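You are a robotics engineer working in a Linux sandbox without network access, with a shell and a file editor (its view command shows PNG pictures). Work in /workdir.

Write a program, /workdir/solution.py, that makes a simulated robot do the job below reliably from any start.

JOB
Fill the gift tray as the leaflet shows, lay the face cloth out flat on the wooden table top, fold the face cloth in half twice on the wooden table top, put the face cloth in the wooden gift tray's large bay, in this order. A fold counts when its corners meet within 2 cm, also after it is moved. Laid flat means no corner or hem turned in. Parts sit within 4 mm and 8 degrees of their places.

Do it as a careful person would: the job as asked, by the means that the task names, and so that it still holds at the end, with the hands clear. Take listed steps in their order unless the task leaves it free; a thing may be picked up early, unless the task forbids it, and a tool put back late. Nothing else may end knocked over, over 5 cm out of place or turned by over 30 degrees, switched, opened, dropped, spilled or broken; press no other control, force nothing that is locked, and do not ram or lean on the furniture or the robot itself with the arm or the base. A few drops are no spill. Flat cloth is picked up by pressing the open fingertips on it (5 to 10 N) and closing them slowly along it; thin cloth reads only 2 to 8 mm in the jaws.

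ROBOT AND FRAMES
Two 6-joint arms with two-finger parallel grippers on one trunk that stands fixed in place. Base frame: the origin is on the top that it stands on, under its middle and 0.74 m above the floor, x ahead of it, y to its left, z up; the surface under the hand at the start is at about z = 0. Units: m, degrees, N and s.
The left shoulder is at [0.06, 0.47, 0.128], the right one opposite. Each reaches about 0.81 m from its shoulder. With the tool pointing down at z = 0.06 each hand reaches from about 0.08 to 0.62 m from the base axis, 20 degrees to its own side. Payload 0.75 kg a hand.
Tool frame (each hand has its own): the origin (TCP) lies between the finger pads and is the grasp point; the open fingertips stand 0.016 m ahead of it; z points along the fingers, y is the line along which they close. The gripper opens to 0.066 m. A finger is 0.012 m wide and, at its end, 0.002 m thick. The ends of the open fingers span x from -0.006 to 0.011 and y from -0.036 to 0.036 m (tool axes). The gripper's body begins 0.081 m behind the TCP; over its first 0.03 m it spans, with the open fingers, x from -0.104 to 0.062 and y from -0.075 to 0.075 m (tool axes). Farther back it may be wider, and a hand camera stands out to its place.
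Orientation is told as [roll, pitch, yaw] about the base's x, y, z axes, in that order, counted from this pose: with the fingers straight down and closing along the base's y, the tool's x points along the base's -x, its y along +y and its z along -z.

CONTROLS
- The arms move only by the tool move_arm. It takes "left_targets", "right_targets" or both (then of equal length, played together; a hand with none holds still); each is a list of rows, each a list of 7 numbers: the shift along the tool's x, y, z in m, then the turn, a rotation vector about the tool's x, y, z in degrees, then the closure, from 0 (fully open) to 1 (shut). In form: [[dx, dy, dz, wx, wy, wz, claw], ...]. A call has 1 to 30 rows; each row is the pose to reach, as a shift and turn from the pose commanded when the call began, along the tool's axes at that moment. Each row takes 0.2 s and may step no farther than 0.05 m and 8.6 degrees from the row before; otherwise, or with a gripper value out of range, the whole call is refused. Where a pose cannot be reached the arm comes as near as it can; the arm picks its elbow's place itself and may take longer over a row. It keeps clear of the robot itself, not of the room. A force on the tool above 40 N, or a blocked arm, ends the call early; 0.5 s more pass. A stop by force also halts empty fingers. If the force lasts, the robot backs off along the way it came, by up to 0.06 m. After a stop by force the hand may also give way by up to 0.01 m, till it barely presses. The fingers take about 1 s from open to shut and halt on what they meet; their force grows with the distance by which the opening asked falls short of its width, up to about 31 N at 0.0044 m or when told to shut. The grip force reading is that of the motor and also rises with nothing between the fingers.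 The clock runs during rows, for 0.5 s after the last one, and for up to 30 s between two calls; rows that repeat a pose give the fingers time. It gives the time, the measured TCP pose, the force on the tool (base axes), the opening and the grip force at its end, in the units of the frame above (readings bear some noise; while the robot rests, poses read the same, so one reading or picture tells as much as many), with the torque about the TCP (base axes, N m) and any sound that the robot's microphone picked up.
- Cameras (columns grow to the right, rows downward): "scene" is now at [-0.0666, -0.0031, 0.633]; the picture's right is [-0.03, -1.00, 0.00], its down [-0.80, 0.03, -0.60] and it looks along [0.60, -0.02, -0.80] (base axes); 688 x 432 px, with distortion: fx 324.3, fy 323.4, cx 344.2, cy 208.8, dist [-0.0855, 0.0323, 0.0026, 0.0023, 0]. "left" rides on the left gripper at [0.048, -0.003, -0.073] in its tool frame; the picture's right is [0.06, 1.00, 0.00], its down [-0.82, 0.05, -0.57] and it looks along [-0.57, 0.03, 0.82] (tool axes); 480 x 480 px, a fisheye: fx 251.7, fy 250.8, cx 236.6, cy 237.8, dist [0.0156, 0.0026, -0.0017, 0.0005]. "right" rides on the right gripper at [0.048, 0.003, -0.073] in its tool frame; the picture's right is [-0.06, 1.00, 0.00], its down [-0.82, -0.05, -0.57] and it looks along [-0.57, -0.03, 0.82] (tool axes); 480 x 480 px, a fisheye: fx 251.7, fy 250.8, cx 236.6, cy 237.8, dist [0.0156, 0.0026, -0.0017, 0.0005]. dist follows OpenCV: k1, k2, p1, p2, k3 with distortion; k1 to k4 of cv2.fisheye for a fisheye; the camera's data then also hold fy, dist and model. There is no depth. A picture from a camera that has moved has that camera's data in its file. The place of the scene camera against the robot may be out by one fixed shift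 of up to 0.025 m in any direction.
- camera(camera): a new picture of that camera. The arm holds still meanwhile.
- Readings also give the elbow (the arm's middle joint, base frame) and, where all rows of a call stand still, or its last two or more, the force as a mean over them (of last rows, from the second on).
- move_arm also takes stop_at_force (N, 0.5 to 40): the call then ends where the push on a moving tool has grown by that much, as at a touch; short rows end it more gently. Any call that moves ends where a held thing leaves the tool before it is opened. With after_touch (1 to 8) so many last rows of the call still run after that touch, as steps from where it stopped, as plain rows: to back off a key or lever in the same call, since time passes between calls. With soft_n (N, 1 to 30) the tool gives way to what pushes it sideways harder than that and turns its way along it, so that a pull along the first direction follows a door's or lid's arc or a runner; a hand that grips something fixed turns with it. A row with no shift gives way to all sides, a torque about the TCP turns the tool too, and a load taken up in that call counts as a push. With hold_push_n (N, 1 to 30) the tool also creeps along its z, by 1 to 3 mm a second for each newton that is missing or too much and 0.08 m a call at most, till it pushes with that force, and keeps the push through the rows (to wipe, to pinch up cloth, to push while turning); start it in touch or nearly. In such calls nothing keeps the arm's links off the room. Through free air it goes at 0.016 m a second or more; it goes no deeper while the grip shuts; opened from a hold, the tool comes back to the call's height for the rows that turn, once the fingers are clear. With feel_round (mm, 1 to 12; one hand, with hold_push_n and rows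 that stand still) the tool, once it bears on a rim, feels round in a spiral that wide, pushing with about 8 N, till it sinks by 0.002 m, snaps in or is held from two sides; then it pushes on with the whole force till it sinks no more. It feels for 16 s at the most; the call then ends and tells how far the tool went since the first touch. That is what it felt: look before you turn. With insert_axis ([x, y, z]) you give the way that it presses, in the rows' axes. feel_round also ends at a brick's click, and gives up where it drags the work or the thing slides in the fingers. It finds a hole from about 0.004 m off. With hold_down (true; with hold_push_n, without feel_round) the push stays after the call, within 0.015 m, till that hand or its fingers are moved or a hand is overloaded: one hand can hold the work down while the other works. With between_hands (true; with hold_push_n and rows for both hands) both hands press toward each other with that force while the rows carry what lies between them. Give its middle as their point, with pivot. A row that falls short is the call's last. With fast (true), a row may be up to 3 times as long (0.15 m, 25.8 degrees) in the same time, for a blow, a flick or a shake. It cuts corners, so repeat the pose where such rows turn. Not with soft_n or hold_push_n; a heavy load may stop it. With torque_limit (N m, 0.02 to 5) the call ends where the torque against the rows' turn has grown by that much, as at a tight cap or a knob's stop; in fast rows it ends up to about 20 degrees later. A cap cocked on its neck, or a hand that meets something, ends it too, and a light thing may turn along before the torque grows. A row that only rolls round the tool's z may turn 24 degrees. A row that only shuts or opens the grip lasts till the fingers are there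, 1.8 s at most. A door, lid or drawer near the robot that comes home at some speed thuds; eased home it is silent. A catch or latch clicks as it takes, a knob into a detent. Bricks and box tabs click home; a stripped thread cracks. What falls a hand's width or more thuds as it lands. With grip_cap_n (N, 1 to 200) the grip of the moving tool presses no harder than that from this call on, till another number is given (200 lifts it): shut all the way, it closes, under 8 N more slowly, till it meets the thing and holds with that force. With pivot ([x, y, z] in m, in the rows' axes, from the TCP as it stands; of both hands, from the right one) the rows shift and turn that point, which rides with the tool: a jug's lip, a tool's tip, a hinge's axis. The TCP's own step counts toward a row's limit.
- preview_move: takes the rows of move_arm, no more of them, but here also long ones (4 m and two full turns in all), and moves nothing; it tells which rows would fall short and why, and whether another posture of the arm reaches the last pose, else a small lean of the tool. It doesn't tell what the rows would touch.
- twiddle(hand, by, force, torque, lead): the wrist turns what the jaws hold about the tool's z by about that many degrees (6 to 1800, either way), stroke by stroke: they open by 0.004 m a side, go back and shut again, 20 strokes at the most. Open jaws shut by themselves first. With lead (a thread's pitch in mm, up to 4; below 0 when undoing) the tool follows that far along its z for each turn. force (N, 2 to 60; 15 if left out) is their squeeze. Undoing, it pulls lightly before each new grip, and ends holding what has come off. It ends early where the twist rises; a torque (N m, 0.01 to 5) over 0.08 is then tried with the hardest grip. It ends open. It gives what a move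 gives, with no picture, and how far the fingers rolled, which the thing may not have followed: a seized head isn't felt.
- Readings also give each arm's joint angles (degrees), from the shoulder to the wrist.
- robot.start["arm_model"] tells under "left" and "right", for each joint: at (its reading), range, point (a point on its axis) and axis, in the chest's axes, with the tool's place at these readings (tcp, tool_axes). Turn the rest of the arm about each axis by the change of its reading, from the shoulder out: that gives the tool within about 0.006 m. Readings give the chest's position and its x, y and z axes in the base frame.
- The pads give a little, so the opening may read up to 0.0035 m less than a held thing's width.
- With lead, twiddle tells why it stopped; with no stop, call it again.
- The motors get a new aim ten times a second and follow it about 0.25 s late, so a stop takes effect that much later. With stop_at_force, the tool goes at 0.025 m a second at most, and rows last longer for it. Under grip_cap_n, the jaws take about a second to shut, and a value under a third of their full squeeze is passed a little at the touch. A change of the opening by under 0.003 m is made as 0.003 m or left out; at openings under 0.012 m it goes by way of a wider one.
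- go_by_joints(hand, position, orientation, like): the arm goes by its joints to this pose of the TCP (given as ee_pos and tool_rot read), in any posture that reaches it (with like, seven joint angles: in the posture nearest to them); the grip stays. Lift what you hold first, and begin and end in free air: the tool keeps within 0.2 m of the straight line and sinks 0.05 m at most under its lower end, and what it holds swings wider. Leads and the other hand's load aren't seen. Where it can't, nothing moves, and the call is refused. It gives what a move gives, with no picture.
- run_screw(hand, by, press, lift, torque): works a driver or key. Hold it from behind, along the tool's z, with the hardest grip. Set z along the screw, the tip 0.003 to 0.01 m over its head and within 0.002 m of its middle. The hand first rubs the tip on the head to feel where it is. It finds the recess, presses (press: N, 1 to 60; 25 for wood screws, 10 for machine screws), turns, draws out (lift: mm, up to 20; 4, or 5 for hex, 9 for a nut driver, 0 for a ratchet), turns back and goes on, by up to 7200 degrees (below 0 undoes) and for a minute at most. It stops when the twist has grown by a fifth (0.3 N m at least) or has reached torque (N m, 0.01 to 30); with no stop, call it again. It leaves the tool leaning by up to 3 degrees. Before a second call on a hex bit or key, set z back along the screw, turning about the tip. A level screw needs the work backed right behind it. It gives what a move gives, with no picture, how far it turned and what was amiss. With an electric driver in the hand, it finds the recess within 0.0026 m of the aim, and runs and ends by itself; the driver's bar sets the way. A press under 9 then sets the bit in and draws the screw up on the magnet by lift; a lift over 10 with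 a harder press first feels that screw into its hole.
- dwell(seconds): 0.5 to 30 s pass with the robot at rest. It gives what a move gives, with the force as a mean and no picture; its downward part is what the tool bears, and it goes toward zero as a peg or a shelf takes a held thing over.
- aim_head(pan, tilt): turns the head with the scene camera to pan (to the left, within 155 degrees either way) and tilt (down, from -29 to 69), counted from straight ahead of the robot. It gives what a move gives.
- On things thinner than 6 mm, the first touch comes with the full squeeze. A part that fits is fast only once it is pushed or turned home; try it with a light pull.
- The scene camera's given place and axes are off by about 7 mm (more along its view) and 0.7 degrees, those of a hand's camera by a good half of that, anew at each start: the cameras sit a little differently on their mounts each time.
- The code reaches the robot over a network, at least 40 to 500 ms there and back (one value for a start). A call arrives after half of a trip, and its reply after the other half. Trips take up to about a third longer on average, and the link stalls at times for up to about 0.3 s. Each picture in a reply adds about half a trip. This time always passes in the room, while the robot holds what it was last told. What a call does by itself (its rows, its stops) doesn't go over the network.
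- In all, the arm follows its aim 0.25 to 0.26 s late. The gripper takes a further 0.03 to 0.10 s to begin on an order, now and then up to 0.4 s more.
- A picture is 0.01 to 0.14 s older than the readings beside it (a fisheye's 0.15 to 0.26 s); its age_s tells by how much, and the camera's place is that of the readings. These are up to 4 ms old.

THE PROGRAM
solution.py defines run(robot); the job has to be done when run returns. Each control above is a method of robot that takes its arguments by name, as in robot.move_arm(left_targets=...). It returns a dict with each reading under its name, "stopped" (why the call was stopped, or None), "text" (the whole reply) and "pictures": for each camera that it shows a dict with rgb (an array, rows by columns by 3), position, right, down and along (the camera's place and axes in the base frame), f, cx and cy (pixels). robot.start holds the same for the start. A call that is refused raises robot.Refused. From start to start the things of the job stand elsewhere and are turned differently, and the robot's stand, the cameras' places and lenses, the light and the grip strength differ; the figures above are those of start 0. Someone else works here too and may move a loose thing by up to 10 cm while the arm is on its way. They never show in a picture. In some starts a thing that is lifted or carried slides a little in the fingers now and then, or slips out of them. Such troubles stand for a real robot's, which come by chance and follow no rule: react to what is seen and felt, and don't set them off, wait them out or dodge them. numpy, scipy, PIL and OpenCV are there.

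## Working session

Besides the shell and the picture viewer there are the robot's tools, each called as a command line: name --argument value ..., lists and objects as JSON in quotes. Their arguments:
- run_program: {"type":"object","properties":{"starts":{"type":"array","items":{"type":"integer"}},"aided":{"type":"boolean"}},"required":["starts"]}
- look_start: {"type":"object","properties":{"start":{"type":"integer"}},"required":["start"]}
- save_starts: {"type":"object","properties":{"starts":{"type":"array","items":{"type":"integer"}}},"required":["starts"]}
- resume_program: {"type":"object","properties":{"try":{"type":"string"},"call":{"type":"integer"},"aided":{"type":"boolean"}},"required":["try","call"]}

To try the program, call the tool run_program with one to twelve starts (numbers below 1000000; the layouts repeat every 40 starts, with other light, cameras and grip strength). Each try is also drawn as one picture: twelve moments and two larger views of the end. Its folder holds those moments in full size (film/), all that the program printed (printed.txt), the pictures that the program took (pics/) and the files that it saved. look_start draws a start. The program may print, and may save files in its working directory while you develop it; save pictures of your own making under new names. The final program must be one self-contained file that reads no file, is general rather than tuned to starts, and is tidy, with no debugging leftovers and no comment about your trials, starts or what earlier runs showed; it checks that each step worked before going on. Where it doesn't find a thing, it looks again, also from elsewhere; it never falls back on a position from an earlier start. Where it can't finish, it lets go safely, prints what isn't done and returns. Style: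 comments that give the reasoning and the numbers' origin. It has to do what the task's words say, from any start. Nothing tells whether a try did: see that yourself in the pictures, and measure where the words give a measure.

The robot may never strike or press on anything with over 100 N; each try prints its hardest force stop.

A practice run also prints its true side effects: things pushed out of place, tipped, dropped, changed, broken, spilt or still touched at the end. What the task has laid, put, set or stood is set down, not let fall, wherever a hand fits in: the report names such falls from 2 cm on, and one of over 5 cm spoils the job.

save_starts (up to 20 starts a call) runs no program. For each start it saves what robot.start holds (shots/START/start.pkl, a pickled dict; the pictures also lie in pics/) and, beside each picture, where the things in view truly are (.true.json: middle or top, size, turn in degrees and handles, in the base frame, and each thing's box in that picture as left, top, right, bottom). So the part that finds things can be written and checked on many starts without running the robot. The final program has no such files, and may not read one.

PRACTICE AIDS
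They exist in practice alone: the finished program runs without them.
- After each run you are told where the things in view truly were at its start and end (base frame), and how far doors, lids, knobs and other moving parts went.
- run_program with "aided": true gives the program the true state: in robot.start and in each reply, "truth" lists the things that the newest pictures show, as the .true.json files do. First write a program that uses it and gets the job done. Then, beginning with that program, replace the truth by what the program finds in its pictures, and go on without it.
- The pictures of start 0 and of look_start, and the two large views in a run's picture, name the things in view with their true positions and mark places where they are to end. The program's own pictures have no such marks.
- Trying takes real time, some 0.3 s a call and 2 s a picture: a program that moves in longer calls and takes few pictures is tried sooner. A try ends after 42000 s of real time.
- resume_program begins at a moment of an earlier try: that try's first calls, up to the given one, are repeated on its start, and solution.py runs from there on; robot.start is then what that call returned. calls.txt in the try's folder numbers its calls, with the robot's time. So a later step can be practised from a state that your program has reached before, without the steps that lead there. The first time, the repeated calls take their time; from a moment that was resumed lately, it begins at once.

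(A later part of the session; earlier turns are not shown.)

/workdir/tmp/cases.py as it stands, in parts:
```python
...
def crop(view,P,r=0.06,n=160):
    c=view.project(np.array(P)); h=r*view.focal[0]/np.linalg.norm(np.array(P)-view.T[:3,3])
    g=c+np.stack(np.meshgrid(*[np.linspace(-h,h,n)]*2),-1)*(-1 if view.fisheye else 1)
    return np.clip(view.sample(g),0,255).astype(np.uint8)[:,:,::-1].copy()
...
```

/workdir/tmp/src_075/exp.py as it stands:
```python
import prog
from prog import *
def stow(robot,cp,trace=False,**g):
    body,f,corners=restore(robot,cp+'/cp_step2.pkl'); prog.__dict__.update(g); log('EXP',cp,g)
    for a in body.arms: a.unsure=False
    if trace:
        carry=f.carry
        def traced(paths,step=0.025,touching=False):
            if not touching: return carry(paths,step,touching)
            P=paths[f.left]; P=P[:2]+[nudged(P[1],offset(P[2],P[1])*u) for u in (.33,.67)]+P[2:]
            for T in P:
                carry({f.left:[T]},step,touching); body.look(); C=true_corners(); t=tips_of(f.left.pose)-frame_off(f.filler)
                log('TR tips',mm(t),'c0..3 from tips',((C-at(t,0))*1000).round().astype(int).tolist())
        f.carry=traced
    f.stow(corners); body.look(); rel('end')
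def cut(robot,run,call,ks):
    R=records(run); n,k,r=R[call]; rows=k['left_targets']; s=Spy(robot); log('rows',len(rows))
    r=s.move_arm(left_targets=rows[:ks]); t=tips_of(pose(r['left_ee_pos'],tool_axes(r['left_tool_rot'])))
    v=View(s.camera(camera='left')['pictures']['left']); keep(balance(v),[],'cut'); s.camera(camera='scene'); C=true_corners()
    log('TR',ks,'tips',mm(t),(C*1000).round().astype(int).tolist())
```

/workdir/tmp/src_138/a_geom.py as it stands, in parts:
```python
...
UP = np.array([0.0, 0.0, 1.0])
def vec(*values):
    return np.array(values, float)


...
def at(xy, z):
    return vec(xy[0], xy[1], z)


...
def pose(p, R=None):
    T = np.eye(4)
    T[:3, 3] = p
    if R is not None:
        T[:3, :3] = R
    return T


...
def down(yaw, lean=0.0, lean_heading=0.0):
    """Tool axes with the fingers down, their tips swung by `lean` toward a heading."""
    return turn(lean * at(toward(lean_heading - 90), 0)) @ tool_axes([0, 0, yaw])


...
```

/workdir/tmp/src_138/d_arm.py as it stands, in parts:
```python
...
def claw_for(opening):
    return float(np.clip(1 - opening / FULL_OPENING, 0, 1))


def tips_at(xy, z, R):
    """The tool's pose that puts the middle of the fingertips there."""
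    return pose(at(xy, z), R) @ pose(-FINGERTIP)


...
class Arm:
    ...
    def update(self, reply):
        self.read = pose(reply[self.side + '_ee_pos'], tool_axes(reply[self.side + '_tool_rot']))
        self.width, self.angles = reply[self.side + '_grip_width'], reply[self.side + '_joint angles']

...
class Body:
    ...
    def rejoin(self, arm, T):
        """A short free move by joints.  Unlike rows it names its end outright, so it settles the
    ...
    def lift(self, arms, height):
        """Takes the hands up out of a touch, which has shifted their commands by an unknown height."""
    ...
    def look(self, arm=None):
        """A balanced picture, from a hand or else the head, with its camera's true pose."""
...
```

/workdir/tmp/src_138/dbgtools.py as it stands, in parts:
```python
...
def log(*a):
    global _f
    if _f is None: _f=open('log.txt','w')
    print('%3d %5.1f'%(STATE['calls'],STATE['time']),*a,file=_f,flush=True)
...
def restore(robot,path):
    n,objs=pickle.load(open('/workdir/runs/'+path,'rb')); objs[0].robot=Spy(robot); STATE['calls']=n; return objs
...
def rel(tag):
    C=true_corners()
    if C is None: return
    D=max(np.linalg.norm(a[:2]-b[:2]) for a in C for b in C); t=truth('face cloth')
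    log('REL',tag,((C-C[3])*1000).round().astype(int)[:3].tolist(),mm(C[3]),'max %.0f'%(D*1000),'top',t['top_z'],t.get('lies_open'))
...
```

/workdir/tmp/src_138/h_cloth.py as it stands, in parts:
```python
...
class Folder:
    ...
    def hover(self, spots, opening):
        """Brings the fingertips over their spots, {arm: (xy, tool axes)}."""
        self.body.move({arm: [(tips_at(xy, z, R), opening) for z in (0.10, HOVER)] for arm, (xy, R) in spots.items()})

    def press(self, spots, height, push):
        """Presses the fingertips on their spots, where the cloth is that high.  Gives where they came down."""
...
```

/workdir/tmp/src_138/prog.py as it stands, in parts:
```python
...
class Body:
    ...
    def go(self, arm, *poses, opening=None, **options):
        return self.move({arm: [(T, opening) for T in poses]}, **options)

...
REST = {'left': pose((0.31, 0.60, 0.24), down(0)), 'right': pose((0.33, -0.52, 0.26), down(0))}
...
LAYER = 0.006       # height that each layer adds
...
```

resume_program --try "139_start209" --call 230 --aided true

```text
start 209: the program ran to its end; ended at 324 s after 19 calls; force stops 0; side effects: face cloth is still touched; picture: runs/140_start209/film.png
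truly, at the start (base frame, m): wooden gift tray middle [0.316, 0.44, 0.018], turned -90.0 degrees; slatted soap dish middle [0.486, 0.535, 0.024], turned -90.0 degrees; blossom bath soap middle [0.486, 0.445, 0.021], turned -90.0 degrees; hand balm tin middle [0.465, 0.379, 0.025], turned 169.0 degrees; face cloth middle [0.375, -0.344, 0.007], its own corners [[0.348, -0.389, 0.008], [0.478, -0.527, 0.024], [0.301, -0.294, 0.008], [0.31, -0.154, 0.003]], 62% lying open; wooden table top top [0.346, 0.12, 0.0], turned -90.0 degrees; wooden gift tray's large bay top [0.316, 0.487, 0.006], turned -90.0 degrees; gift board middle [0.486, 0.45, 0.004], turned -90.0 degrees
truly, at the end (base frame, m): wooden gift tray middle [0.318, 0.44, 0.018], turned -90.0 degrees; slatted soap dish middle [0.355, 0.341, 0.022], turned -90.0 degrees; blossom bath soap middle [0.356, 0.341, 0.045], turned -90.0 degrees; hand balm tin middle [0.264, 0.341, 0.023], turned 172.0 degrees; face cloth middle [0.221, 0.064, 0.023], its own corners [[0.155, 0.07, 0.027], [0.161, 0.057, 0.042], [0.139, 0.112, 0.014], [0.147, 0.1, 0.003]], 24% lying open; wooden table top top [0.346, 0.12, 0.0], turned -90.0 degrees; wooden gift tray's large bay top [0.318, 0.487, 0.006], turned -90.0 degrees; gift board middle [0.486, 0.45, 0.004], turned -90.0 degrees; bath gift leaflet middle [0.636, 0.55, 0.133], turned -90.0 degrees
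truly, parts that move: microwave door turns from 0 (shut) to 100 (open) degrees: 0 at the start, 0 to 0 on the way, 0 at the end; top left sink unit drawer slides from 0 (shut) to 475 (open) mm: 0 at the start, 0 to 0 on the way, 0 at the end
start pos [0.2247, 0.0366, 0.0361] rot [-0.4, 2.2, 0.4] w 0.0659 F [-4.2, -12.8, 1.0] 0.1 None
    {'name': 'face cloth', 'centre': [0.222, 0.04, 0.014], 'corners': [[0.28, 0.135, 0.017], [0.139, 0.106, 0.015], [0.157, -0.038, 0.005], [0.3, -0.01, 0.012]], 'top_z': 0.063, 'own_corners': [[0.159, 0.015, 0.024], [0.154, 0.03, 0.034], [0.139, 0.106, 0.015], [0.147, 0.094, 0.003]], 'lies_open': 0.27}
up12 pos [0.224, 0.037, 0.0432] rot [-0.9, 2.4, 0.5] w 0.0661 F [-2.5, -8.7, -1.9] 0.1 None
    {'name': 'face cloth', 'centre': [0.222, 0.042, 0.015], 'corners': [[0.281, 0.136, 0.017], [0.139, 0.108, 0.015], [0.157, -0.036, 0.008], [0.3, -0.009, 0.012]], 'top_z': 0.062, 'own_corners': [[0.159, 0.016, 0.023], [0.153, 0.031, 0.032], [0.139, 0.108, 0.015], [0.147, 0.096, 0.003]], 'lies_open': 0.27}
stroke pos [0.2225, 0.0623, 0.0479] rot [-0.5, 2.2, 0.5] w 0.0661 F [-5.4, -14.0, -1.6] 0.1 None
    {'name': 'face cloth', 'centre': [0.221, 0.056, 0.015], 'corners': [[0.281, 0.139, 0.015], [0.138, 0.112, 0.012], [0.154, -0.02, 0.008], [0.301, 0.007, 0.007]], 'top_z': 0.063, 'own_corners': [[0.157, 0.043, 0.023], [0.152, 0.055, 0.032], [0.138, 0.112, 0.012], [0.147, 0.1, 0.003]], 'lies_open': 0.26}
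up23 pos [0.2224, 0.0623, 0.0663] rot [-1.0, 2.4, 0.6] w 0.0661 F [-2.9, -10.1, -2.6] 0.0 None
    {'name': 'face cloth', 'centre': [0.221, 0.058, 0.018], 'corners': [[0.281, 0.139, 0.016], [0.139, 0.112, 0.014], [0.154, -0.016, 0.018], [0.3, 0.008, 0.01]], 'top_z': 0.067, 'own_corners': [[0.156, 0.05, 0.023], [0.154, 0.053, 0.035], [0.139, 0.112, 0.014], [0.147, 0.1, 0.003]], 'lies_open': 0.25}
up46 pos [0.2231, 0.0647, 0.0928] rot [-0.5, 2.2, 0.7] w 0.0661 F [-5.1, -15.2, -3.6] 0.1 None
    {'name': 'face cloth', 'centre': [0.221, 0.064, 0.023], 'corners': [[0.281, 0.139, 0.016], [0.139, 0.112, 0.014], [0.151, -0.005, 0.005], [0.299, 0.015, 0.017]], 'top_z': 0.086, 'own_corners': [[0.155, 0.07, 0.027], [0.161, 0.057, 0.043], [0.139, 0.112, 0.014], [0.147, 0.1, 0.003]], 'lies_open': 0.24}
```

```bash
cd /workdir && cat > tmp/pr.py <<'E'
import sys,glob
from PIL import Image, ImageDraw
run=sys.argv[1]; box=eval(sys.argv[2]) if len(sys.argv)>2 else (290,170,450,330)
R=sorted(glob.glob(f'/workdir/runs/{run}*/pics/*_right.png')); S=sorted(glob.glob(f'/workdir/runs/{run}*/pics/*_scene.png'))
n=max(len(R),len(S)); s=min(400,2000//n)
W=Image.new('RGB',(n*s,2*s))
for j,L in enumerate((R,S)):
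    for i,f in enumerate(L):
        im=Image.open(f).convert('RGB')
        if j: im=im.crop(box)
        im=im.resize((s,s),Image.BICUBIC); ImageDraw.Draw(im).text((5,5),f[-13:-4],fill=(255,255,0)); W.paste(im,(i*s,j*s))
W.save('/workdir/tmp/m.png')
E
python3 tmp/pr.py 140
```

```text
(no output)
```

View /workdir/tmp/m.png

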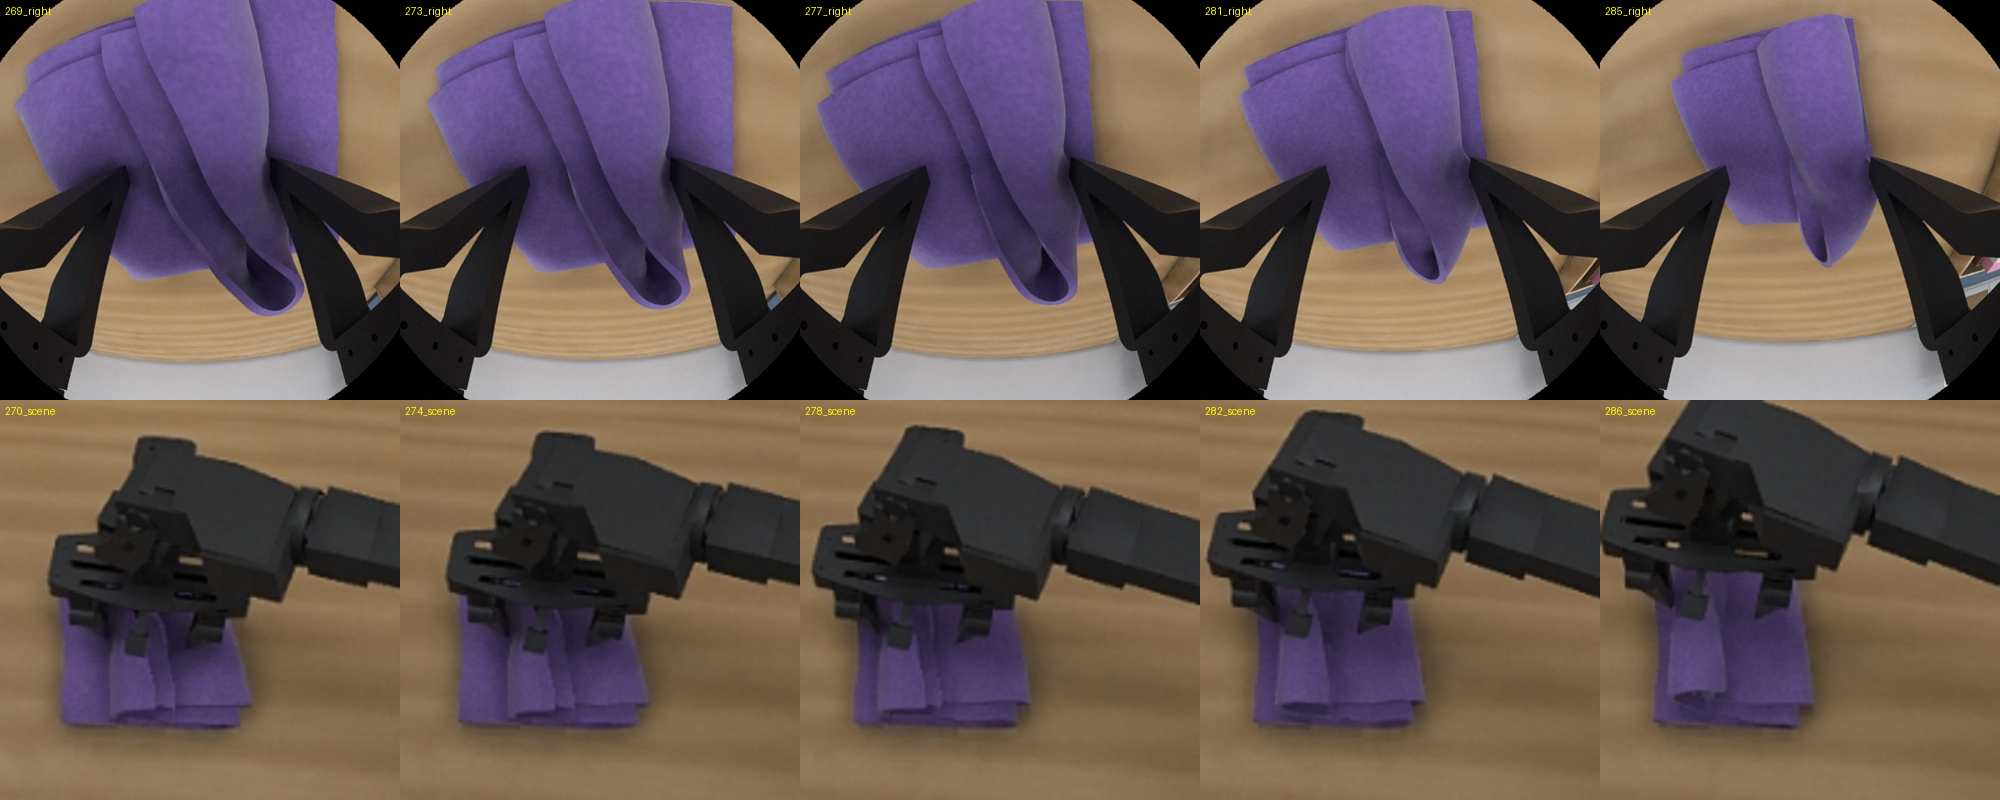

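```bash
cd /workdir && cat > solution.py <<'E'
import numpy as np
def run(robot):
    L=open('/workdir/tmp/queue.txt').read().strip().split('\n'); open('/workdir/tmp/queue.txt','w').write('\n'.join(L[1:])+'\n')
    f=open('log.txt','w'); print('EXP',L[0],file=f)
    S={'claw':0.0}
    def shot(tag=''):
        robot.dwell(seconds=0.5); robot.camera(camera='right'); r=robot.camera(camera='scene')
        t=[t for t in r['truth'] if t['name']=='face cloth'][0]; C=np.array(t['own_corners'])
        print('   ',tag,'top',t['top_z'],((C-C[3])[:3]*1000).round().astype(int).tolist(),C[3],file=f)
    def mv(x=0,y=0,z=0,claw=None,n=3,rot=(0,0,0),**o):   # base axes, mm
        c0=S['claw']; c1=c0 if claw is None else claw; S['claw']=c1
        r=robot.move_arm(right_targets=[[-x*k/n/1000,y*k/n/1000,-z*k/n/1000,-rot[0]*k/n,rot[1]*k/n,-rot[2]*k/n,c0+(c1-c0)*k/n] for k in range(1,n+1)],**o)
        print('mv',r['right_ee_pos'],'w',r['right_grip_width'],r['right_finger_force'],(r.get('stopped') or '')[:60],file=f)
    exec(L[0]); f.close()
E
cat > tmp/queue.txt <<'E'
mv(y=0,claw=1,n=6,grip_cap_n=14); shot(); mv(claw=0,n=6); shot(); mv(z=60,n=5); shot()
mv(z=-12); mv(n=5,hold_push_n=7); shot(); mv(z=30); shot(); mv(z=50,n=5); shot()
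mv(z=12); mv(y=-30); shot(); mv(y=50); shot(); mv(z=50,n=5); shot()
mv(z=12); mv(rot=(0,0,45),n=7,pivot=[0,0.033,0.016]); shot(); mv(rot=(0,0,-90),n=14,pivot=[0,0.033,0.016]); mv(rot=(0,0,45),n=7,pivot=[0,0.033,0.016]); shot(); mv(z=50,n=5); shot()
E
```

```text
(no output)
```

resume_program --try "139_start209" --call 230 --aided true

```text
start 209: the program ran to its end; ended at 330 s after 12 calls; force stops 0; side effects: face cloth is still touched; picture: runs/141_start209/film.png
truly, at the start (base frame, m): wooden gift tray middle [0.316, 0.44, 0.018], turned -90.0 degrees; slatted soap dish middle [0.486, 0.535, 0.024], turned -90.0 degrees; blossom bath soap middle [0.486, 0.445, 0.021], turned -90.0 degrees; hand balm tin middle [0.465, 0.379, 0.025], turned 169.0 degrees; face cloth middle [0.375, -0.344, 0.007], its own corners [[0.348, -0.389, 0.008], [0.478, -0.527, 0.024], [0.301, -0.294, 0.008], [0.31, -0.154, 0.003]], 62% lying open; wooden table top top [0.346, 0.12, 0.0], turned -90.0 degrees; wooden gift tray's large bay top [0.316, 0.487, 0.006], turned -90.0 degrees; gift board middle [0.486, 0.45, 0.004], turned -90.0 degrees
truly, at the end (base frame, m): wooden gift tray middle [0.318, 0.44, 0.018], turned -90.0 degrees; slatted soap dish middle [0.355, 0.341, 0.022], turned -90.0 degrees; blossom bath soap middle [0.356, 0.341, 0.045], turned -90.0 degrees; hand balm tin middle [0.264, 0.341, 0.023], turned 172.0 degrees; face cloth middle [0.222, 0.048, 0.02], its own corners [[0.155, 0.035, 0.025], [0.16, 0.026, 0.041], [0.14, 0.111, 0.016], [0.147, 0.099, 0.003]], 26% lying open; wooden table top top [0.346, 0.12, 0.0], turned -90.0 degrees; wooden gift tray's large bay top [0.318, 0.487, 0.006], turned -90.0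 degrees; gift board middle [0.486, 0.45, 0.004], turned -90.0 degrees; bath gift leaflet middle [0.636, 0.55, 0.133], turned -90.0 degrees
```

resume_program --try "139_start209" --call 230 --aided true

```text
start 209: the program ran to its end; ended at 322 s after 13 calls; force stops 0; side effects: face cloth is still touched; picture: runs/142_start209/film.png
truly, at the start (base frame, m): wooden gift tray middle [0.316, 0.44, 0.018], turned -90.0 degrees; slatted soap dish middle [0.486, 0.535, 0.024], turned -90.0 degrees; blossom bath soap middle [0.486, 0.445, 0.021], turned -90.0 degrees; hand balm tin middle [0.465, 0.379, 0.025], turned 169.0 degrees; face cloth middle [0.375, -0.344, 0.007], its own corners [[0.348, -0.389, 0.008], [0.478, -0.527, 0.024], [0.301, -0.294, 0.008], [0.31, -0.154, 0.003]], 62% lying open; wooden table top top [0.346, 0.12, 0.0], turned -90.0 degrees; wooden gift tray's large bay top [0.316, 0.487, 0.006], turned -90.0 degrees; gift board middle [0.486, 0.45, 0.004], turned -90.0 degrees
truly, at the end (base frame, m): wooden gift tray middle [0.318, 0.44, 0.018], turned -90.0 degrees; slatted soap dish middle [0.355, 0.341, 0.022], turned -90.0 degrees; blossom bath soap middle [0.356, 0.341, 0.045], turned -90.0 degrees; hand balm tin middle [0.264, 0.341, 0.023], turned 172.0 degrees; face cloth middle [0.222, 0.047, 0.021], its own corners [[0.158, 0.035, 0.022], [0.158, 0.03, 0.036], [0.139, 0.11, 0.016], [0.147, 0.097, 0.003]], 26% lying open; wooden table top top [0.346, 0.12, 0.0], turned -90.0 degrees; wooden gift tray's large bay top [0.318, 0.487, 0.006], turned -90.0 degrees; gift board middle [0.486, 0.45, 0.004], turned -90.0 degrees; bath gift leaflet middle [0.636, 0.55, 0.133], turned -90.0 degrees
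```

resume_program --try "139_start209" --call 230 --aided true

```text
start 209: the program ran to its end; ended at 322 s after 13 calls; force stops 0; side effects: face cloth is still touched; picture: runs/143_start209/film.png
truly, at the start (base frame, m): wooden gift tray middle [0.316, 0.44, 0.018], turned -90.0 degrees; slatted soap dish middle [0.486, 0.535, 0.024], turned -90.0 degrees; blossom bath soap middle [0.486, 0.445, 0.021], turned -90.0 degrees; hand balm tin middle [0.465, 0.379, 0.025], turned 169.0 degrees; face cloth middle [0.375, -0.344, 0.007], its own corners [[0.348, -0.389, 0.008], [0.478, -0.527, 0.024], [0.301, -0.294, 0.008], [0.31, -0.154, 0.003]], 62% lying open; wooden table top top [0.346, 0.12, 0.0], turned -90.0 degrees; wooden gift tray's large bay top [0.316, 0.487, 0.006], turned -90.0 degrees; gift board middle [0.486, 0.45, 0.004], turned -90.0 degrees
truly, at the end (base frame, m): wooden gift tray middle [0.318, 0.44, 0.018], turned -90.0 degrees; slatted soap dish middle [0.355, 0.341, 0.022], turned -90.0 degrees; blossom bath soap middle [0.356, 0.341, 0.045], turned -90.0 degrees; hand balm tin middle [0.264, 0.341, 0.023], turned 172.0 degrees; face cloth middle [0.22, 0.057, 0.023], its own corners [[0.155, 0.06, 0.025], [0.16, 0.05, 0.041], [0.133, 0.1, 0.015], [0.142, 0.089, 0.003]], 24% lying open; wooden table top top [0.346, 0.12, 0.0], turned -90.0 degrees; wooden gift tray's large bay top [0.318, 0.487, 0.006], turned -90.0 degrees; gift board middle [0.486, 0.45, 0.004], turned -90.0 degrees; bath gift leaflet middle [0.636, 0.55, 0.133], turned -90.0 degrees
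```

resume_program --try "139_start209" --call 230 --aided true

```text
start 209: the program ran to its end; ended at 327 s after 14 calls; force stops 0; side effects: face cloth is still touched; picture: runs/144_start209/film.png
truly, at the start (base frame, m): wooden gift tray middle [0.316, 0.44, 0.018], turned -90.0 degrees; slatted soap dish middle [0.486, 0.535, 0.024], turned -90.0 degrees; blossom bath soap middle [0.486, 0.445, 0.021], turned -90.0 degrees; hand balm tin middle [0.465, 0.379, 0.025], turned 169.0 degrees; face cloth middle [0.375, -0.344, 0.007], its own corners [[0.348, -0.389, 0.008], [0.478, -0.527, 0.024], [0.301, -0.294, 0.008], [0.31, -0.154, 0.003]], 62% lying open; wooden table top top [0.346, 0.12, 0.0], turned -90.0 degrees; wooden gift tray's large bay top [0.316, 0.487, 0.006], turned -90.0 degrees; gift board middle [0.486, 0.45, 0.004], turned -90.0 degrees
truly, at the end (base frame, m): wooden gift tray middle [0.318, 0.44, 0.018], turned -90.0 degrees; slatted soap dish middle [0.355, 0.341, 0.022], turned -90.0 degrees; blossom bath soap middle [0.356, 0.341, 0.045], turned -90.0 degrees; hand balm tin middle [0.264, 0.341, 0.023], turned 172.0 degrees; face cloth middle [0.198, 0.056, 0.02], its own corners [[0.136, 0.064, 0.026], [0.159, 0.039, 0.039], [0.172, 0.161, 0.016], [0.17, 0.147, 0.003]], 27% lying open; wooden table top top [0.346, 0.12, 0.0], turned -90.0 degrees; wooden gift tray's large bay top [0.318, 0.487, 0.006], turned -90.0 degrees; gift board middle [0.486, 0.45, 0.004], turned -90.0 degrees; bath gift leaflet middle [0.636, 0.55, 0.133], turned -90.0 degrees
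```

```bash
cd /workdir && cat runs/14[1-4]_*/log.txt; cat > tmp/pr2.py <<'E'
import sys,glob
from PIL import Image, ImageDraw
rows=[sorted(glob.glob(f'/workdir/runs/{run}_*/pics/*_right.png')) for run in sys.argv[1:]]
L=sum(rows,[]); n=6; s=300
W=Image.new('RGB',(n*s,(len(L)+n-1)//n*s))
for i,f in enumerate(L):
    im=Image.open(f).convert('RGB').resize((s,s),Image.BICUBIC); ImageDraw.Draw(im).text((5,5),f[14:17]+' '+f[-13:-4],fill=(255,255,0)); W.paste(im,(i%n*s,i//n*s))
W.save('/workdir/tmp/m.png')
E
python3 tmp/pr2.py 141 142 143 144
```

```text
EXP mv(y=0,claw=1,n=6,grip_cap_n=14); shot(); mv(claw=0,n=6); shot(); mv(z=60,n=5); shot()
mv [0.2231, 0.0374, 0.0363] w 0.0094 10.4 
     top 0.062 [[17, -73, 34], [-2, -52, 46], [-6, 12, 15]] [0.148 0.096 0.003]
mv [0.2229, 0.0373, 0.0364] w 0.0659 0.1 
     top 0.06 [[9, -77, 22], [7, -63, 34], [-8, 12, 13]] [0.147 0.098 0.003]
mv [0.2234, 0.0388, 0.0785] w 0.0661 0.0 
     top 0.074 [[8, -64, 22], [13, -73, 38], [-7, 12, 14]] [0.147 0.099 0.003]
EXP mv(z=-12); mv(n=5,hold_push_n=7); shot(); mv(z=30); shot(); mv(z=50,n=5); shot()
mv [0.2252, 0.0404, 0.0317] w 0.0655 0.1 
mv [0.2252, 0.0405, 0.0314] w 0.0655 0.1 
     top 0.062 [[13, -79, 21], [8, -63, 32], [-8, 12, 12]] [0.147 0.097 0.003]
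mv [0.2232, 0.0359, 0.0398] w 0.0661 0.2 
     top 0.063 [[12, -82, 20], [6, -65, 29], [-8, 12, 12]] [0.147 0.097 0.003]
mv [0.223, 0.0365, 0.0839] w 0.0661 0.1 
     top 0.079 [[11, -62, 19], [11, -67, 33], [-8, 13, 13]] [0.147 0.097 0.003]
EXP mv(z=12); mv(y=-30); shot(); mv(y=50); shot(); mv(z=50,n=5); shot()
mv [0.2233, 0.0368, 0.0418] w 0.0661 0.1 
mv [0.2195, 0.0092, 0.0369] w 0.0661 0.0 
     top 0.063 [[11, -83, 20], [3, -65, 29], [-8, 12, 11]] [0.145 0.074 0.003]
mv [0.2221, 0.056, 0.0467] w 0.0661 0.1 
     top 0.062 [[15, -54, 20], [11, -43, 29], [-9, 11, 10]] [0.142 0.089 0.003]
mv [0.2228, 0.0584, 0.0897] w 0.0661 0.1 
     top 0.082 [[13, -29, 22], [18, -39, 38], [-9, 11, 12]] [0.142 0.089 0.003]
EXP mv(z=12); mv(rot=(0,0,45),n=7,pivot=[0,0.033,0.016]); shot(); mv(rot=(0,0,-90),n=14,pivot=[0,0.033,0.016]); mv(rot=(0,0,45),n=7,pivot=[0,0.033,0.016]); shot(); mv(z=50,n=5); shot()
mv [0.2233, 0.0368, 0.0418] w 0.0661 0.1 
mv [0.2445, 0.0485, 0.0458] w 0.0661 0.0 
     top 0.06 [[12, -80, 19], [12, -71, 30], [-7, 12, 13]] [0.146 0.1   0.003]
mv [0.1992, 0.0448, 0.0397] w 0.0661 0.1 
mv [0.2192, 0.0371, 0.0379] w 0.0661 0.0 
     top 0.053 [[-43, -93, 24], [-22, -94, 30], [2, 14, 13]] [0.17  0.147 0.003]
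mv [0.2221, 0.037, 0.0801] w 0.0661 0.0 
     top 0.076 [[-34, -83, 23], [-11, -108, 36], [2, 14, 13]] [0.17  0.147 0.003]
```

View /workdir/tmp/m.png

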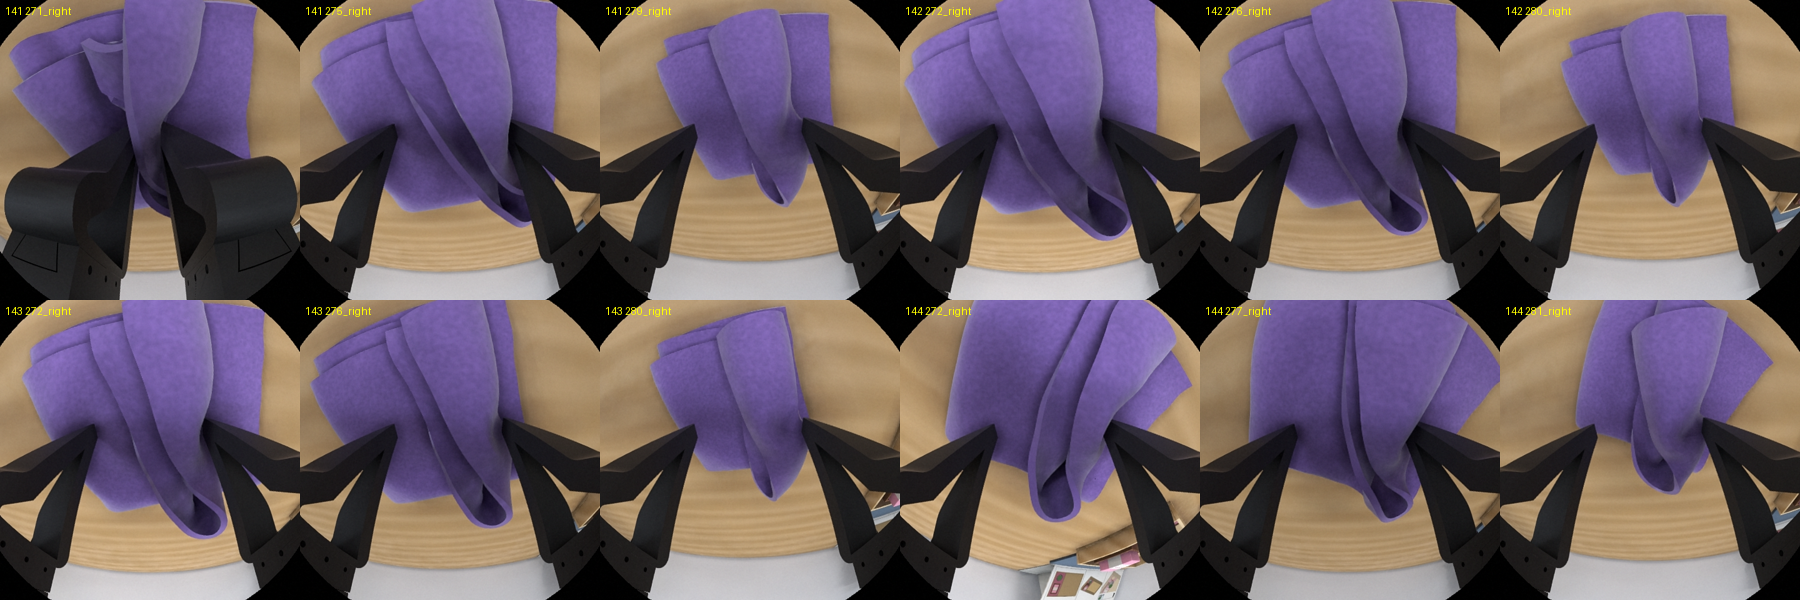

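```bash
cd /workdir
python3 build.py dev && grep -n "def park" -A22 src/e_cal.py; grep -n "REST" src/e_cal.py | head
```

```text
11:def park(body, *arms):
12-    """Takes the hands up and aside, out of the head camera's way."""
13-    goals = {}
14-    for arm in [arm for arm in arms if arm.aim is not REST[arm.side]]:
15-        up = arm.aim.copy()
16-        up[2, 3] = max(up[2, 3], 0.14)
17-        goals[arm] = [(up if arm.reaches(up) else None, None), (REST[arm.side], None)]
18-    if goals:
19-        body.move(goals)
20-    for arm in goals:
21-        body.rejoin(arm, REST[arm.side])
22-
23-
24-def find_tray(view, rest=()):
25-    """The tray's pose by the view's camera pose; that may be well off, so the tray may come out tilted."""
26-    T, share = search(view, TRAY, (0.004, 0.03), range(0, 360, 10), list(rest), tilt=4, rise=0.015)
27-    return T if share > 0.4 else None
28-
29-
30-def levelled(T):
31-    return flat_pose(T[:2, 3], 0, yaw_of(T))
32-
33-
8:REST = {'left': pose((0.31, 0.60, 0.24), down(0)), 'right': pose((0.33, -0.52, 0.26), down(0))}
14:    for arm in [arm for arm in arms if arm.aim is not REST[arm.side]]:
17:        goals[arm] = [(up if arm.reaches(up) else None, None), (REST[arm.side], None)]
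21:        body.rejoin(arm, REST[arm.side])
```

run_program --starts '[209]' --aided true

```text
start 209: the program ran to its end; ended at 358 s after 257 calls; force stops 0; side effects: none; picture: runs/145_start209/film.png
truly, at the start (base frame, m): wooden gift tray middle [0.316, 0.44, 0.018], turned -90.0 degrees; slatted soap dish middle [0.486, 0.535, 0.024], turned -90.0 degrees; blossom bath soap middle [0.486, 0.445, 0.021], turned -90.0 degrees; hand balm tin middle [0.465, 0.379, 0.025], turned 169.0 degrees; face cloth middle [0.375, -0.344, 0.007], its own corners [[0.348, -0.389, 0.008], [0.478, -0.527, 0.024], [0.301, -0.294, 0.008], [0.31, -0.154, 0.003]], 62% lying open; wooden table top top [0.346, 0.12, 0.0], turned -90.0 degrees; wooden gift tray's large bay top [0.316, 0.487, 0.006], turned -90.0 degrees; gift board middle [0.486, 0.45, 0.004], turned -90.0 degrees
truly, at the end (base frame, m): wooden gift tray middle [0.319, 0.441, 0.018], turned -90.0 degrees; slatted soap dish middle [0.355, 0.342, 0.022], turned -90.0 degrees; blossom bath soap middle [0.356, 0.343, 0.045], turned -90.0 degrees; hand balm tin middle [0.264, 0.34, 0.023], turned -178.0 degrees; face cloth middle [0.317, 0.487, 0.019], its own corners [[0.242, 0.432, 0.034], [0.228, 0.434, 0.021], [0.229, 0.428, 0.016], [0.242, 0.426, 0.009]], 27% lying open; wooden table top top [0.346, 0.12, 0.0], turned -90.0 degrees; wooden gift tray's large bay top [0.319, 0.488, 0.006], turned -90.0 degrees; microwave door middle [0.346, -0.804, 0.311], turned to 0.0 degrees (shut 0.0, open 100.0); gift board middle [0.486, 0.45, 0.004], turned -90.0 degrees; bath gift leaflet middle [0.636, 0.55, 0.133], turned -90.0 degrees; top left sink unit drawer middle [0.375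, -0.891, 0.047], slid to 0.0 (shut 0.0, open 0.475)
truly, parts that move: microwave door turns from 0 (shut) to 100 (open) degrees: 0 at the start, 0 to 0 on the way, 0 at the end; top left sink unit drawer slides from 0 (shut) to 475 (open) mm: 0 at the start, 0 to 0 on the way, 0 at the end
The gift tray is filled, with the folded face cloth in its large bay.
```

```bash
cd /workdir && grep -n "^def down" -A10 src/a_geom.py && cat >> src/exp.py <<'E'

def snagged(robot):
    body,f,corners=restore(robot,'145_start209/cp_step1.pkl'); arm=body.right
    body.setbacks=Trouble,robot.Refused,ValueError,cv2.error
    for a in body.arms: a.update(robot.start); a.command=a.read; a.aim=a.pose; a.unsure=False; a.claw=claw_for(a.width)
    body.rejoin(body.left,REST['left'])
    body.rejoin(arm,pose(UP*0.012)@arm.pose); along=vec(0,1)
    body.go(arm,pose(at(0.025*along,0.002))@arm.aim,pose(at(0.025*along,0.048))@arm.aim,step=0.012)
    return body,f,arm,along
def unhook(robot,lean=30,gap=0.13,pull=0.10,push=10):
    body,f,arm,along=snagged(robot); R=down(0); landed=vec(0.222,-0.17)
    def see(tag): body.look(arm); body.look(); rel(tag); log('TR',STATE['reply']['right_force'],STATE['reply']['left_force'])
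    body.go(arm,tips_at(landed,0.08,R),step=0.025); see('back')
    Rl=down(0,lean,90)
    body.go(arm,tips_at(landed-0.02*along,0.035,Rl),step=0.02); see('low')
    spot={body.left:(landed+gap*along,down(-90,lean,-90))}
    f.hover(spot,0.04); f.press(spot,2*LAYER,push); see('held')
    log('TR',body.go(arm,arm.aim@pose((0,0,-pull)),step=0.01,touching=True)); see('pulled')
    body.lift([body.left],0.06); see('end')
E
python3 build.py dev tmp/main_q.py; echo "unhook(robot)" > tmp/queue.txt
```

```text
98:def down(yaw, lean=0.0, lean_heading=0.0):
99-    """Tool axes with the fingers down, their tips swung by `lean` toward a heading."""
100-    return turn(lean * at(toward(lean_heading - 90), 0)) @ tool_axes([0, 0, yaw])
101-
102-
103-# ----------------------------------------------------------------------------
104-# Pictures
105-# ----------------------------------------------------------------------------
106-def tints(rgb):
107-    """Redness and blueness (logs of the ratios to green, blind to shade) and the light."""
108-    rgb = rgb + 4
```

resume_program --try "139_start209" --call 230 --aided true

```text
start 209: the program crashed; ended at 320 s after 7 calls; force stops 0; side effects: face cloth is still touched; picture: runs/146_start209/film.png
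truly, at the start (base frame, m): wooden gift tray middle [0.316, 0.44, 0.018], turned -90.0 degrees; slatted soap dish middle [0.486, 0.535, 0.024], turned -90.0 degrees; blossom bath soap middle [0.486, 0.445, 0.021], turned -90.0 degrees; hand balm tin middle [0.465, 0.379, 0.025], turned 169.0 degrees; face cloth middle [0.375, -0.344, 0.007], its own corners [[0.348, -0.389, 0.008], [0.478, -0.527, 0.024], [0.301, -0.294, 0.008], [0.31, -0.154, 0.003]], 62% lying open; wooden table top top [0.346, 0.12, 0.0], turned -90.0 degrees; wooden gift tray's large bay top [0.316, 0.487, 0.006], turned -90.0 degrees; gift board middle [0.486, 0.45, 0.004], turned -90.0 degrees
truly, at the end (base frame, m): wooden gift tray middle [0.318, 0.44, 0.018], turned -90.0 degrees; slatted soap dish middle [0.355, 0.341, 0.022], turned -90.0 degrees; blossom bath soap middle [0.356, 0.341, 0.045], turned -90.0 degrees; hand balm tin middle [0.264, 0.341, 0.023], turned 172.0 degrees; face cloth middle [0.218, -0.034, 0.02], its own corners [[0.158, -0.064, 0.024], [0.205, -0.162, 0.003], [0.142, 0.096, 0.016], [0.152, 0.09, 0.003]], 43% lying open; wooden table top top [0.346, 0.12, 0.0], turned -90.0 degrees; wooden gift tray's large bay top [0.318, 0.487, 0.006], turned -90.0 degrees; gift board middle [0.486, 0.45, 0.004], turned -90.0 degrees; bath gift leaflet middle [0.636, 0.55, 0.133], turned -90.0 degrees
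Traceback (most recent call last):
  File "solution.py", line 7, in run
    try: eval(L[0],vars(exp),{'robot':robot})
         ~~~~^^^^^^^^^^^^^^^^^^^^^^^^^^^^^^^^
  File "<string>", line 1, in <module>
  File "/workdir/src/exp.py", line 108, in unhook
    body.go(arm,tips_at(landed,0.08,R),step=0.025); see('back')
                                                    ~~~^^^^^^^^
  File "/workdir/src/exp.py", line 107, in see
    def see(tag): body.look(arm); body.look(); rel(tag); log('TR',STATE['reply']['right_force'],STATE['reply']['left_force'])
                                                                  ~~~~~~~~~~~~~~^^^^^^^^^^^^^^^
KeyError: 'right_force'
```

```bash
cd /workdir && cut -c1-170 runs/146*/log.txt; python3 tmp/pr.py 146 "(270,110,530,370)"
```

```text
  0   0.0 EXP unhook(robot)
212 312.1    l rejoin aim [310.0 600.0 240.0] err [0.4 0.4 -0.9](-0.4 0.6 -0.1) w 0.0461 
213 313.1    r rejoin aim [227.3 42.2 46.1] err [0.4 1.4 -2.2](-0.2 0.1 -0.1) w 0.0661 
214 315.2    r 7 aim [227.3 67.2 94.1] err [1.4 -0.1 -9.6](-0.8 0.1 -0.5) w 0.0661 
215 317.9    r 10 aim [225.0 -170.0 96.0] err [1.0 2.6 5.4](0.9 -0.1 -0.0) w 0.0661 
218 319.0 REL back [[6, -154, 21], [53, -252, 0], [-10, 6, 13]] [152.0 90.0 3.0] max 266 top 0.088 0.43
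```

View /workdir/tmp/m.png

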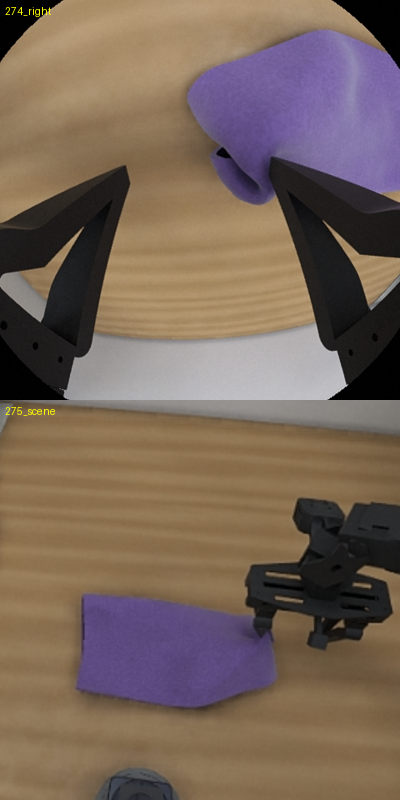

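```bash
cd /workdir && python3 - <<'E'
s=open('src/exp.py').read(); s=s[:s.index('def unhook(')]
s+='''def unhook(robot,lean=30,gap=0.13,pull=0.10,push=10,way=((0.08,0.08),(0.08,0.06),(0.0,0.022),(0.08,0.02))):
    body,f,arm,along=snagged(robot); R=down(0); landed=vec(0.222,-0.17)
    def see(tag): log('TR',STATE['reply'].get('right_force'),STATE['reply'].get('left_force')); body.look(arm); body.look(); rel(tag)
    body.go(arm,tips_at(landed,0.08,R),step=0.025)
    for i,(d,z) in enumerate(way):
        body.go(arm,tips_at(landed-d*along,z,R),step=0.02)
        if i!=1: see('way')
    tip=landed-d*along+0.033*along
    Rl=down(0,lean,90)
    body.go(arm,tips_at(tip,0.025,Rl),opening=0.012,step=0.02)
    spot={body.left:(tip+gap*along,down(-90,lean,-90))}
    f.hover(spot,0.04); f.press(spot,2*LAYER,push); see('held')
    log('TR',body.go(arm,arm.aim@pose((0,0,-pull)),step=0.01,touching=True)); see('pulled')
    body.lift([body.left],0.06); see('end')
'''
open('src/exp.py','w').write(s)
E
echo "unhook(robot)" > tmp/queue.txt
```

```text
(no output)
```

resume_program --try "139_start209" --call 230 --aided true

```text
start 209: the program ran to its end; ended at 352 s after 36 calls; force stops 0; side effects: face cloth is still touched; picture: runs/147_start209/film.png
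truly, at the start (base frame, m): wooden gift tray middle [0.316, 0.44, 0.018], turned -90.0 degrees; slatted soap dish middle [0.486, 0.535, 0.024], turned -90.0 degrees; blossom bath soap middle [0.486, 0.445, 0.021], turned -90.0 degrees; hand balm tin middle [0.465, 0.379, 0.025], turned 169.0 degrees; face cloth middle [0.375, -0.344, 0.007], its own corners [[0.348, -0.389, 0.008], [0.478, -0.527, 0.024], [0.301, -0.294, 0.008], [0.31, -0.154, 0.003]], 62% lying open; wooden table top top [0.346, 0.12, 0.0], turned -90.0 degrees; wooden gift tray's large bay top [0.316, 0.487, 0.006], turned -90.0 degrees; gift board middle [0.486, 0.45, 0.004], turned -90.0 degrees
truly, at the end (base frame, m): wooden gift tray middle [0.318, 0.44, 0.018], turned -90.0 degrees; slatted soap dish middle [0.355, 0.341, 0.022], turned -90.0 degrees; blossom bath soap middle [0.356, 0.341, 0.045], turned -90.0 degrees; hand balm tin middle [0.264, 0.341, 0.023], turned 172.0 degrees; face cloth middle [0.218, -0.162, 0.025], its own corners [[0.146, -0.229, 0.007], [0.197, -0.266, 0.074], [0.132, -0.046, 0.006], [0.16, -0.016, 0.003]], 45% lying open; wooden table top top [0.346, 0.12, 0.0], turned -90.0 degrees; wooden gift tray's large bay top [0.318, 0.487, 0.006], turned -90.0 degrees
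```

```bash
cd /workdir && cut -c1-170 runs/147*/log.txt; python3 tmp/pr.py 147 "(290,110,570,390)"
```

```text
  0   0.0 EXP unhook(robot)
212 312.1    l rejoin aim [310.0 600.0 240.0] err [0.4 0.4 -0.9](-0.4 0.6 -0.1) w 0.0461 
213 313.1    r rejoin aim [227.3 42.2 46.1] err [0.4 1.4 -2.2](-0.2 0.1 -0.1) w 0.0661 
214 315.2    r 7 aim [227.3 67.2 94.1] err [2.0 -0.1 -9.7](-0.8 0.1 -0.5) w 0.0661 
215 318.0    r 10 aim [225.0 -170.0 96.0] err [0.4 2.4 5.7](0.8 -0.4 0.1) w 0.0661 
216 319.5    r 4 aim [225.0 -250.0 96.0] err [2.6 -0.4 4.1](1.0 -0.5 0.1) w 0.0661 
216 319.5 TR [5.0, 4.9, 1.0] [1.8, 2.1, -1.8]
219 320.6 REL way [[-1, -172, 19], [47, -269, 0], [-23, -17, 8]] [158.0 29.0 3.0] max 273 top 0.087 0.44
220 322.0    r 1 aim [225.0 -250.0 76.0] err [1.5 0.6 2.9](0.7 -0.7 -0.1) w 0.0661 
221 323.9    r 5 aim [225.0 -170.0 38.0] err [-1.0 1.1 0.0](0.3 -0.0 0.1) w 0.0661 
221 323.9 TR [-3.1, -5.6, 1.3] [1.6, 1.3, -2.3]
224 325.2 REL way [[2, -172, 16], [12, -230, 21], [-24, -17, 7]] [158.0 30.0 3.0] max 230 top 0.057 0.4
225 327.4    r 5 aim [225.0 -250.0 36.0] err [1.7 3.7 -0.5](0.3 -0.4 -0.1) w 0.0661 
225 327.4 TR [4.2, 6.1, -0.4] [3.5, 1.2, -0.8]
228 328.6 REL way [[7, -188, 14], [21, -248, 0], [-24, -21, 7]] [156.0 -3.0 3.0] max 249 top 0.047 0.43
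229 331.8    r 5 aim [225.0 -225.0 38.9] err [1.2 -0.2 1.4](0.4 -0.6 -0.1) w 0.0184 
230 336.3    l 19 aim [222.0 -81.6 85.4] err [-2.4 -4.5 -2.8](0.0 0.1 -0.2) w 0.0400 
231 337.4    l 2 aim [222.0 -81.6 41.4] err [-2.5 0.2 -8.9](1.0 0.6 -0.3) w 0.0400 
232 338.3    l 1 aim [222.0 -81.6 41.4] err [-1.2 1.4 -11.5](0.8 0.3 0.1) w 0.0400 
233 339.1    l 1 aim [222.0 -81.6 41.4] err [-0.5 1.9 -7.9](0.9 0.3 0.3) w 0.0400 
234 340.0    l 1 aim [222.0 -81.6 41.4] err [0.3 0.1 1.8](-0.2 -0.3 0.0) w 0.0400 
235 341.3    l 3 aim [222.0 -81.6 25.4] err [1.3 -2.7 10.2](-1.1 -0.3 0.1) w 0.0400 
236 343.0 landed left [5.7 -10.9 6.1] [-2.3, 8.7, 8.2]
236 343.0 TR [1.2, 1.9, -0.8] [-2.3, 8.7, 8.2]
239 344.1 REL held [[3, -176, 17], [23, -217, 2], [-24, -20, 5]] [160.0 -15.0 3.0] max 218 top 0.056 0.4
240 347.3    r 10 aim [225.0 -275.0 125.5] err [-0.5 -2.0 1.3](0.0 -0.6 -0.2) w 0.0106 
240 347.3 TR None
240 347.3 TR [0.1, 1.7, -6.2] [-2.5, 8.4, 7.7]
243 348.5 REL pulled [[-13, -215, 3], [39, -251, 70], [-26, -26, 4]] [159.0 -15.0 3.0] max 254 top 0.126 0.44
244 350.1    l rejoin aim [227.7 -92.7 81.4] err [0.2 0.2 2.5](-0.2 0.1 -0.1) w 0.0400 
244 350.1 TR [0.6, 1.0, -5.2] [-0.4, -0.8, -5.5]
247 351.2 REL end [[-14, -213, 4], [37, -250, 71], [-28, -30, 3]] [160.0 -16.0 3.0] max 253 top 0.126 0.45
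```

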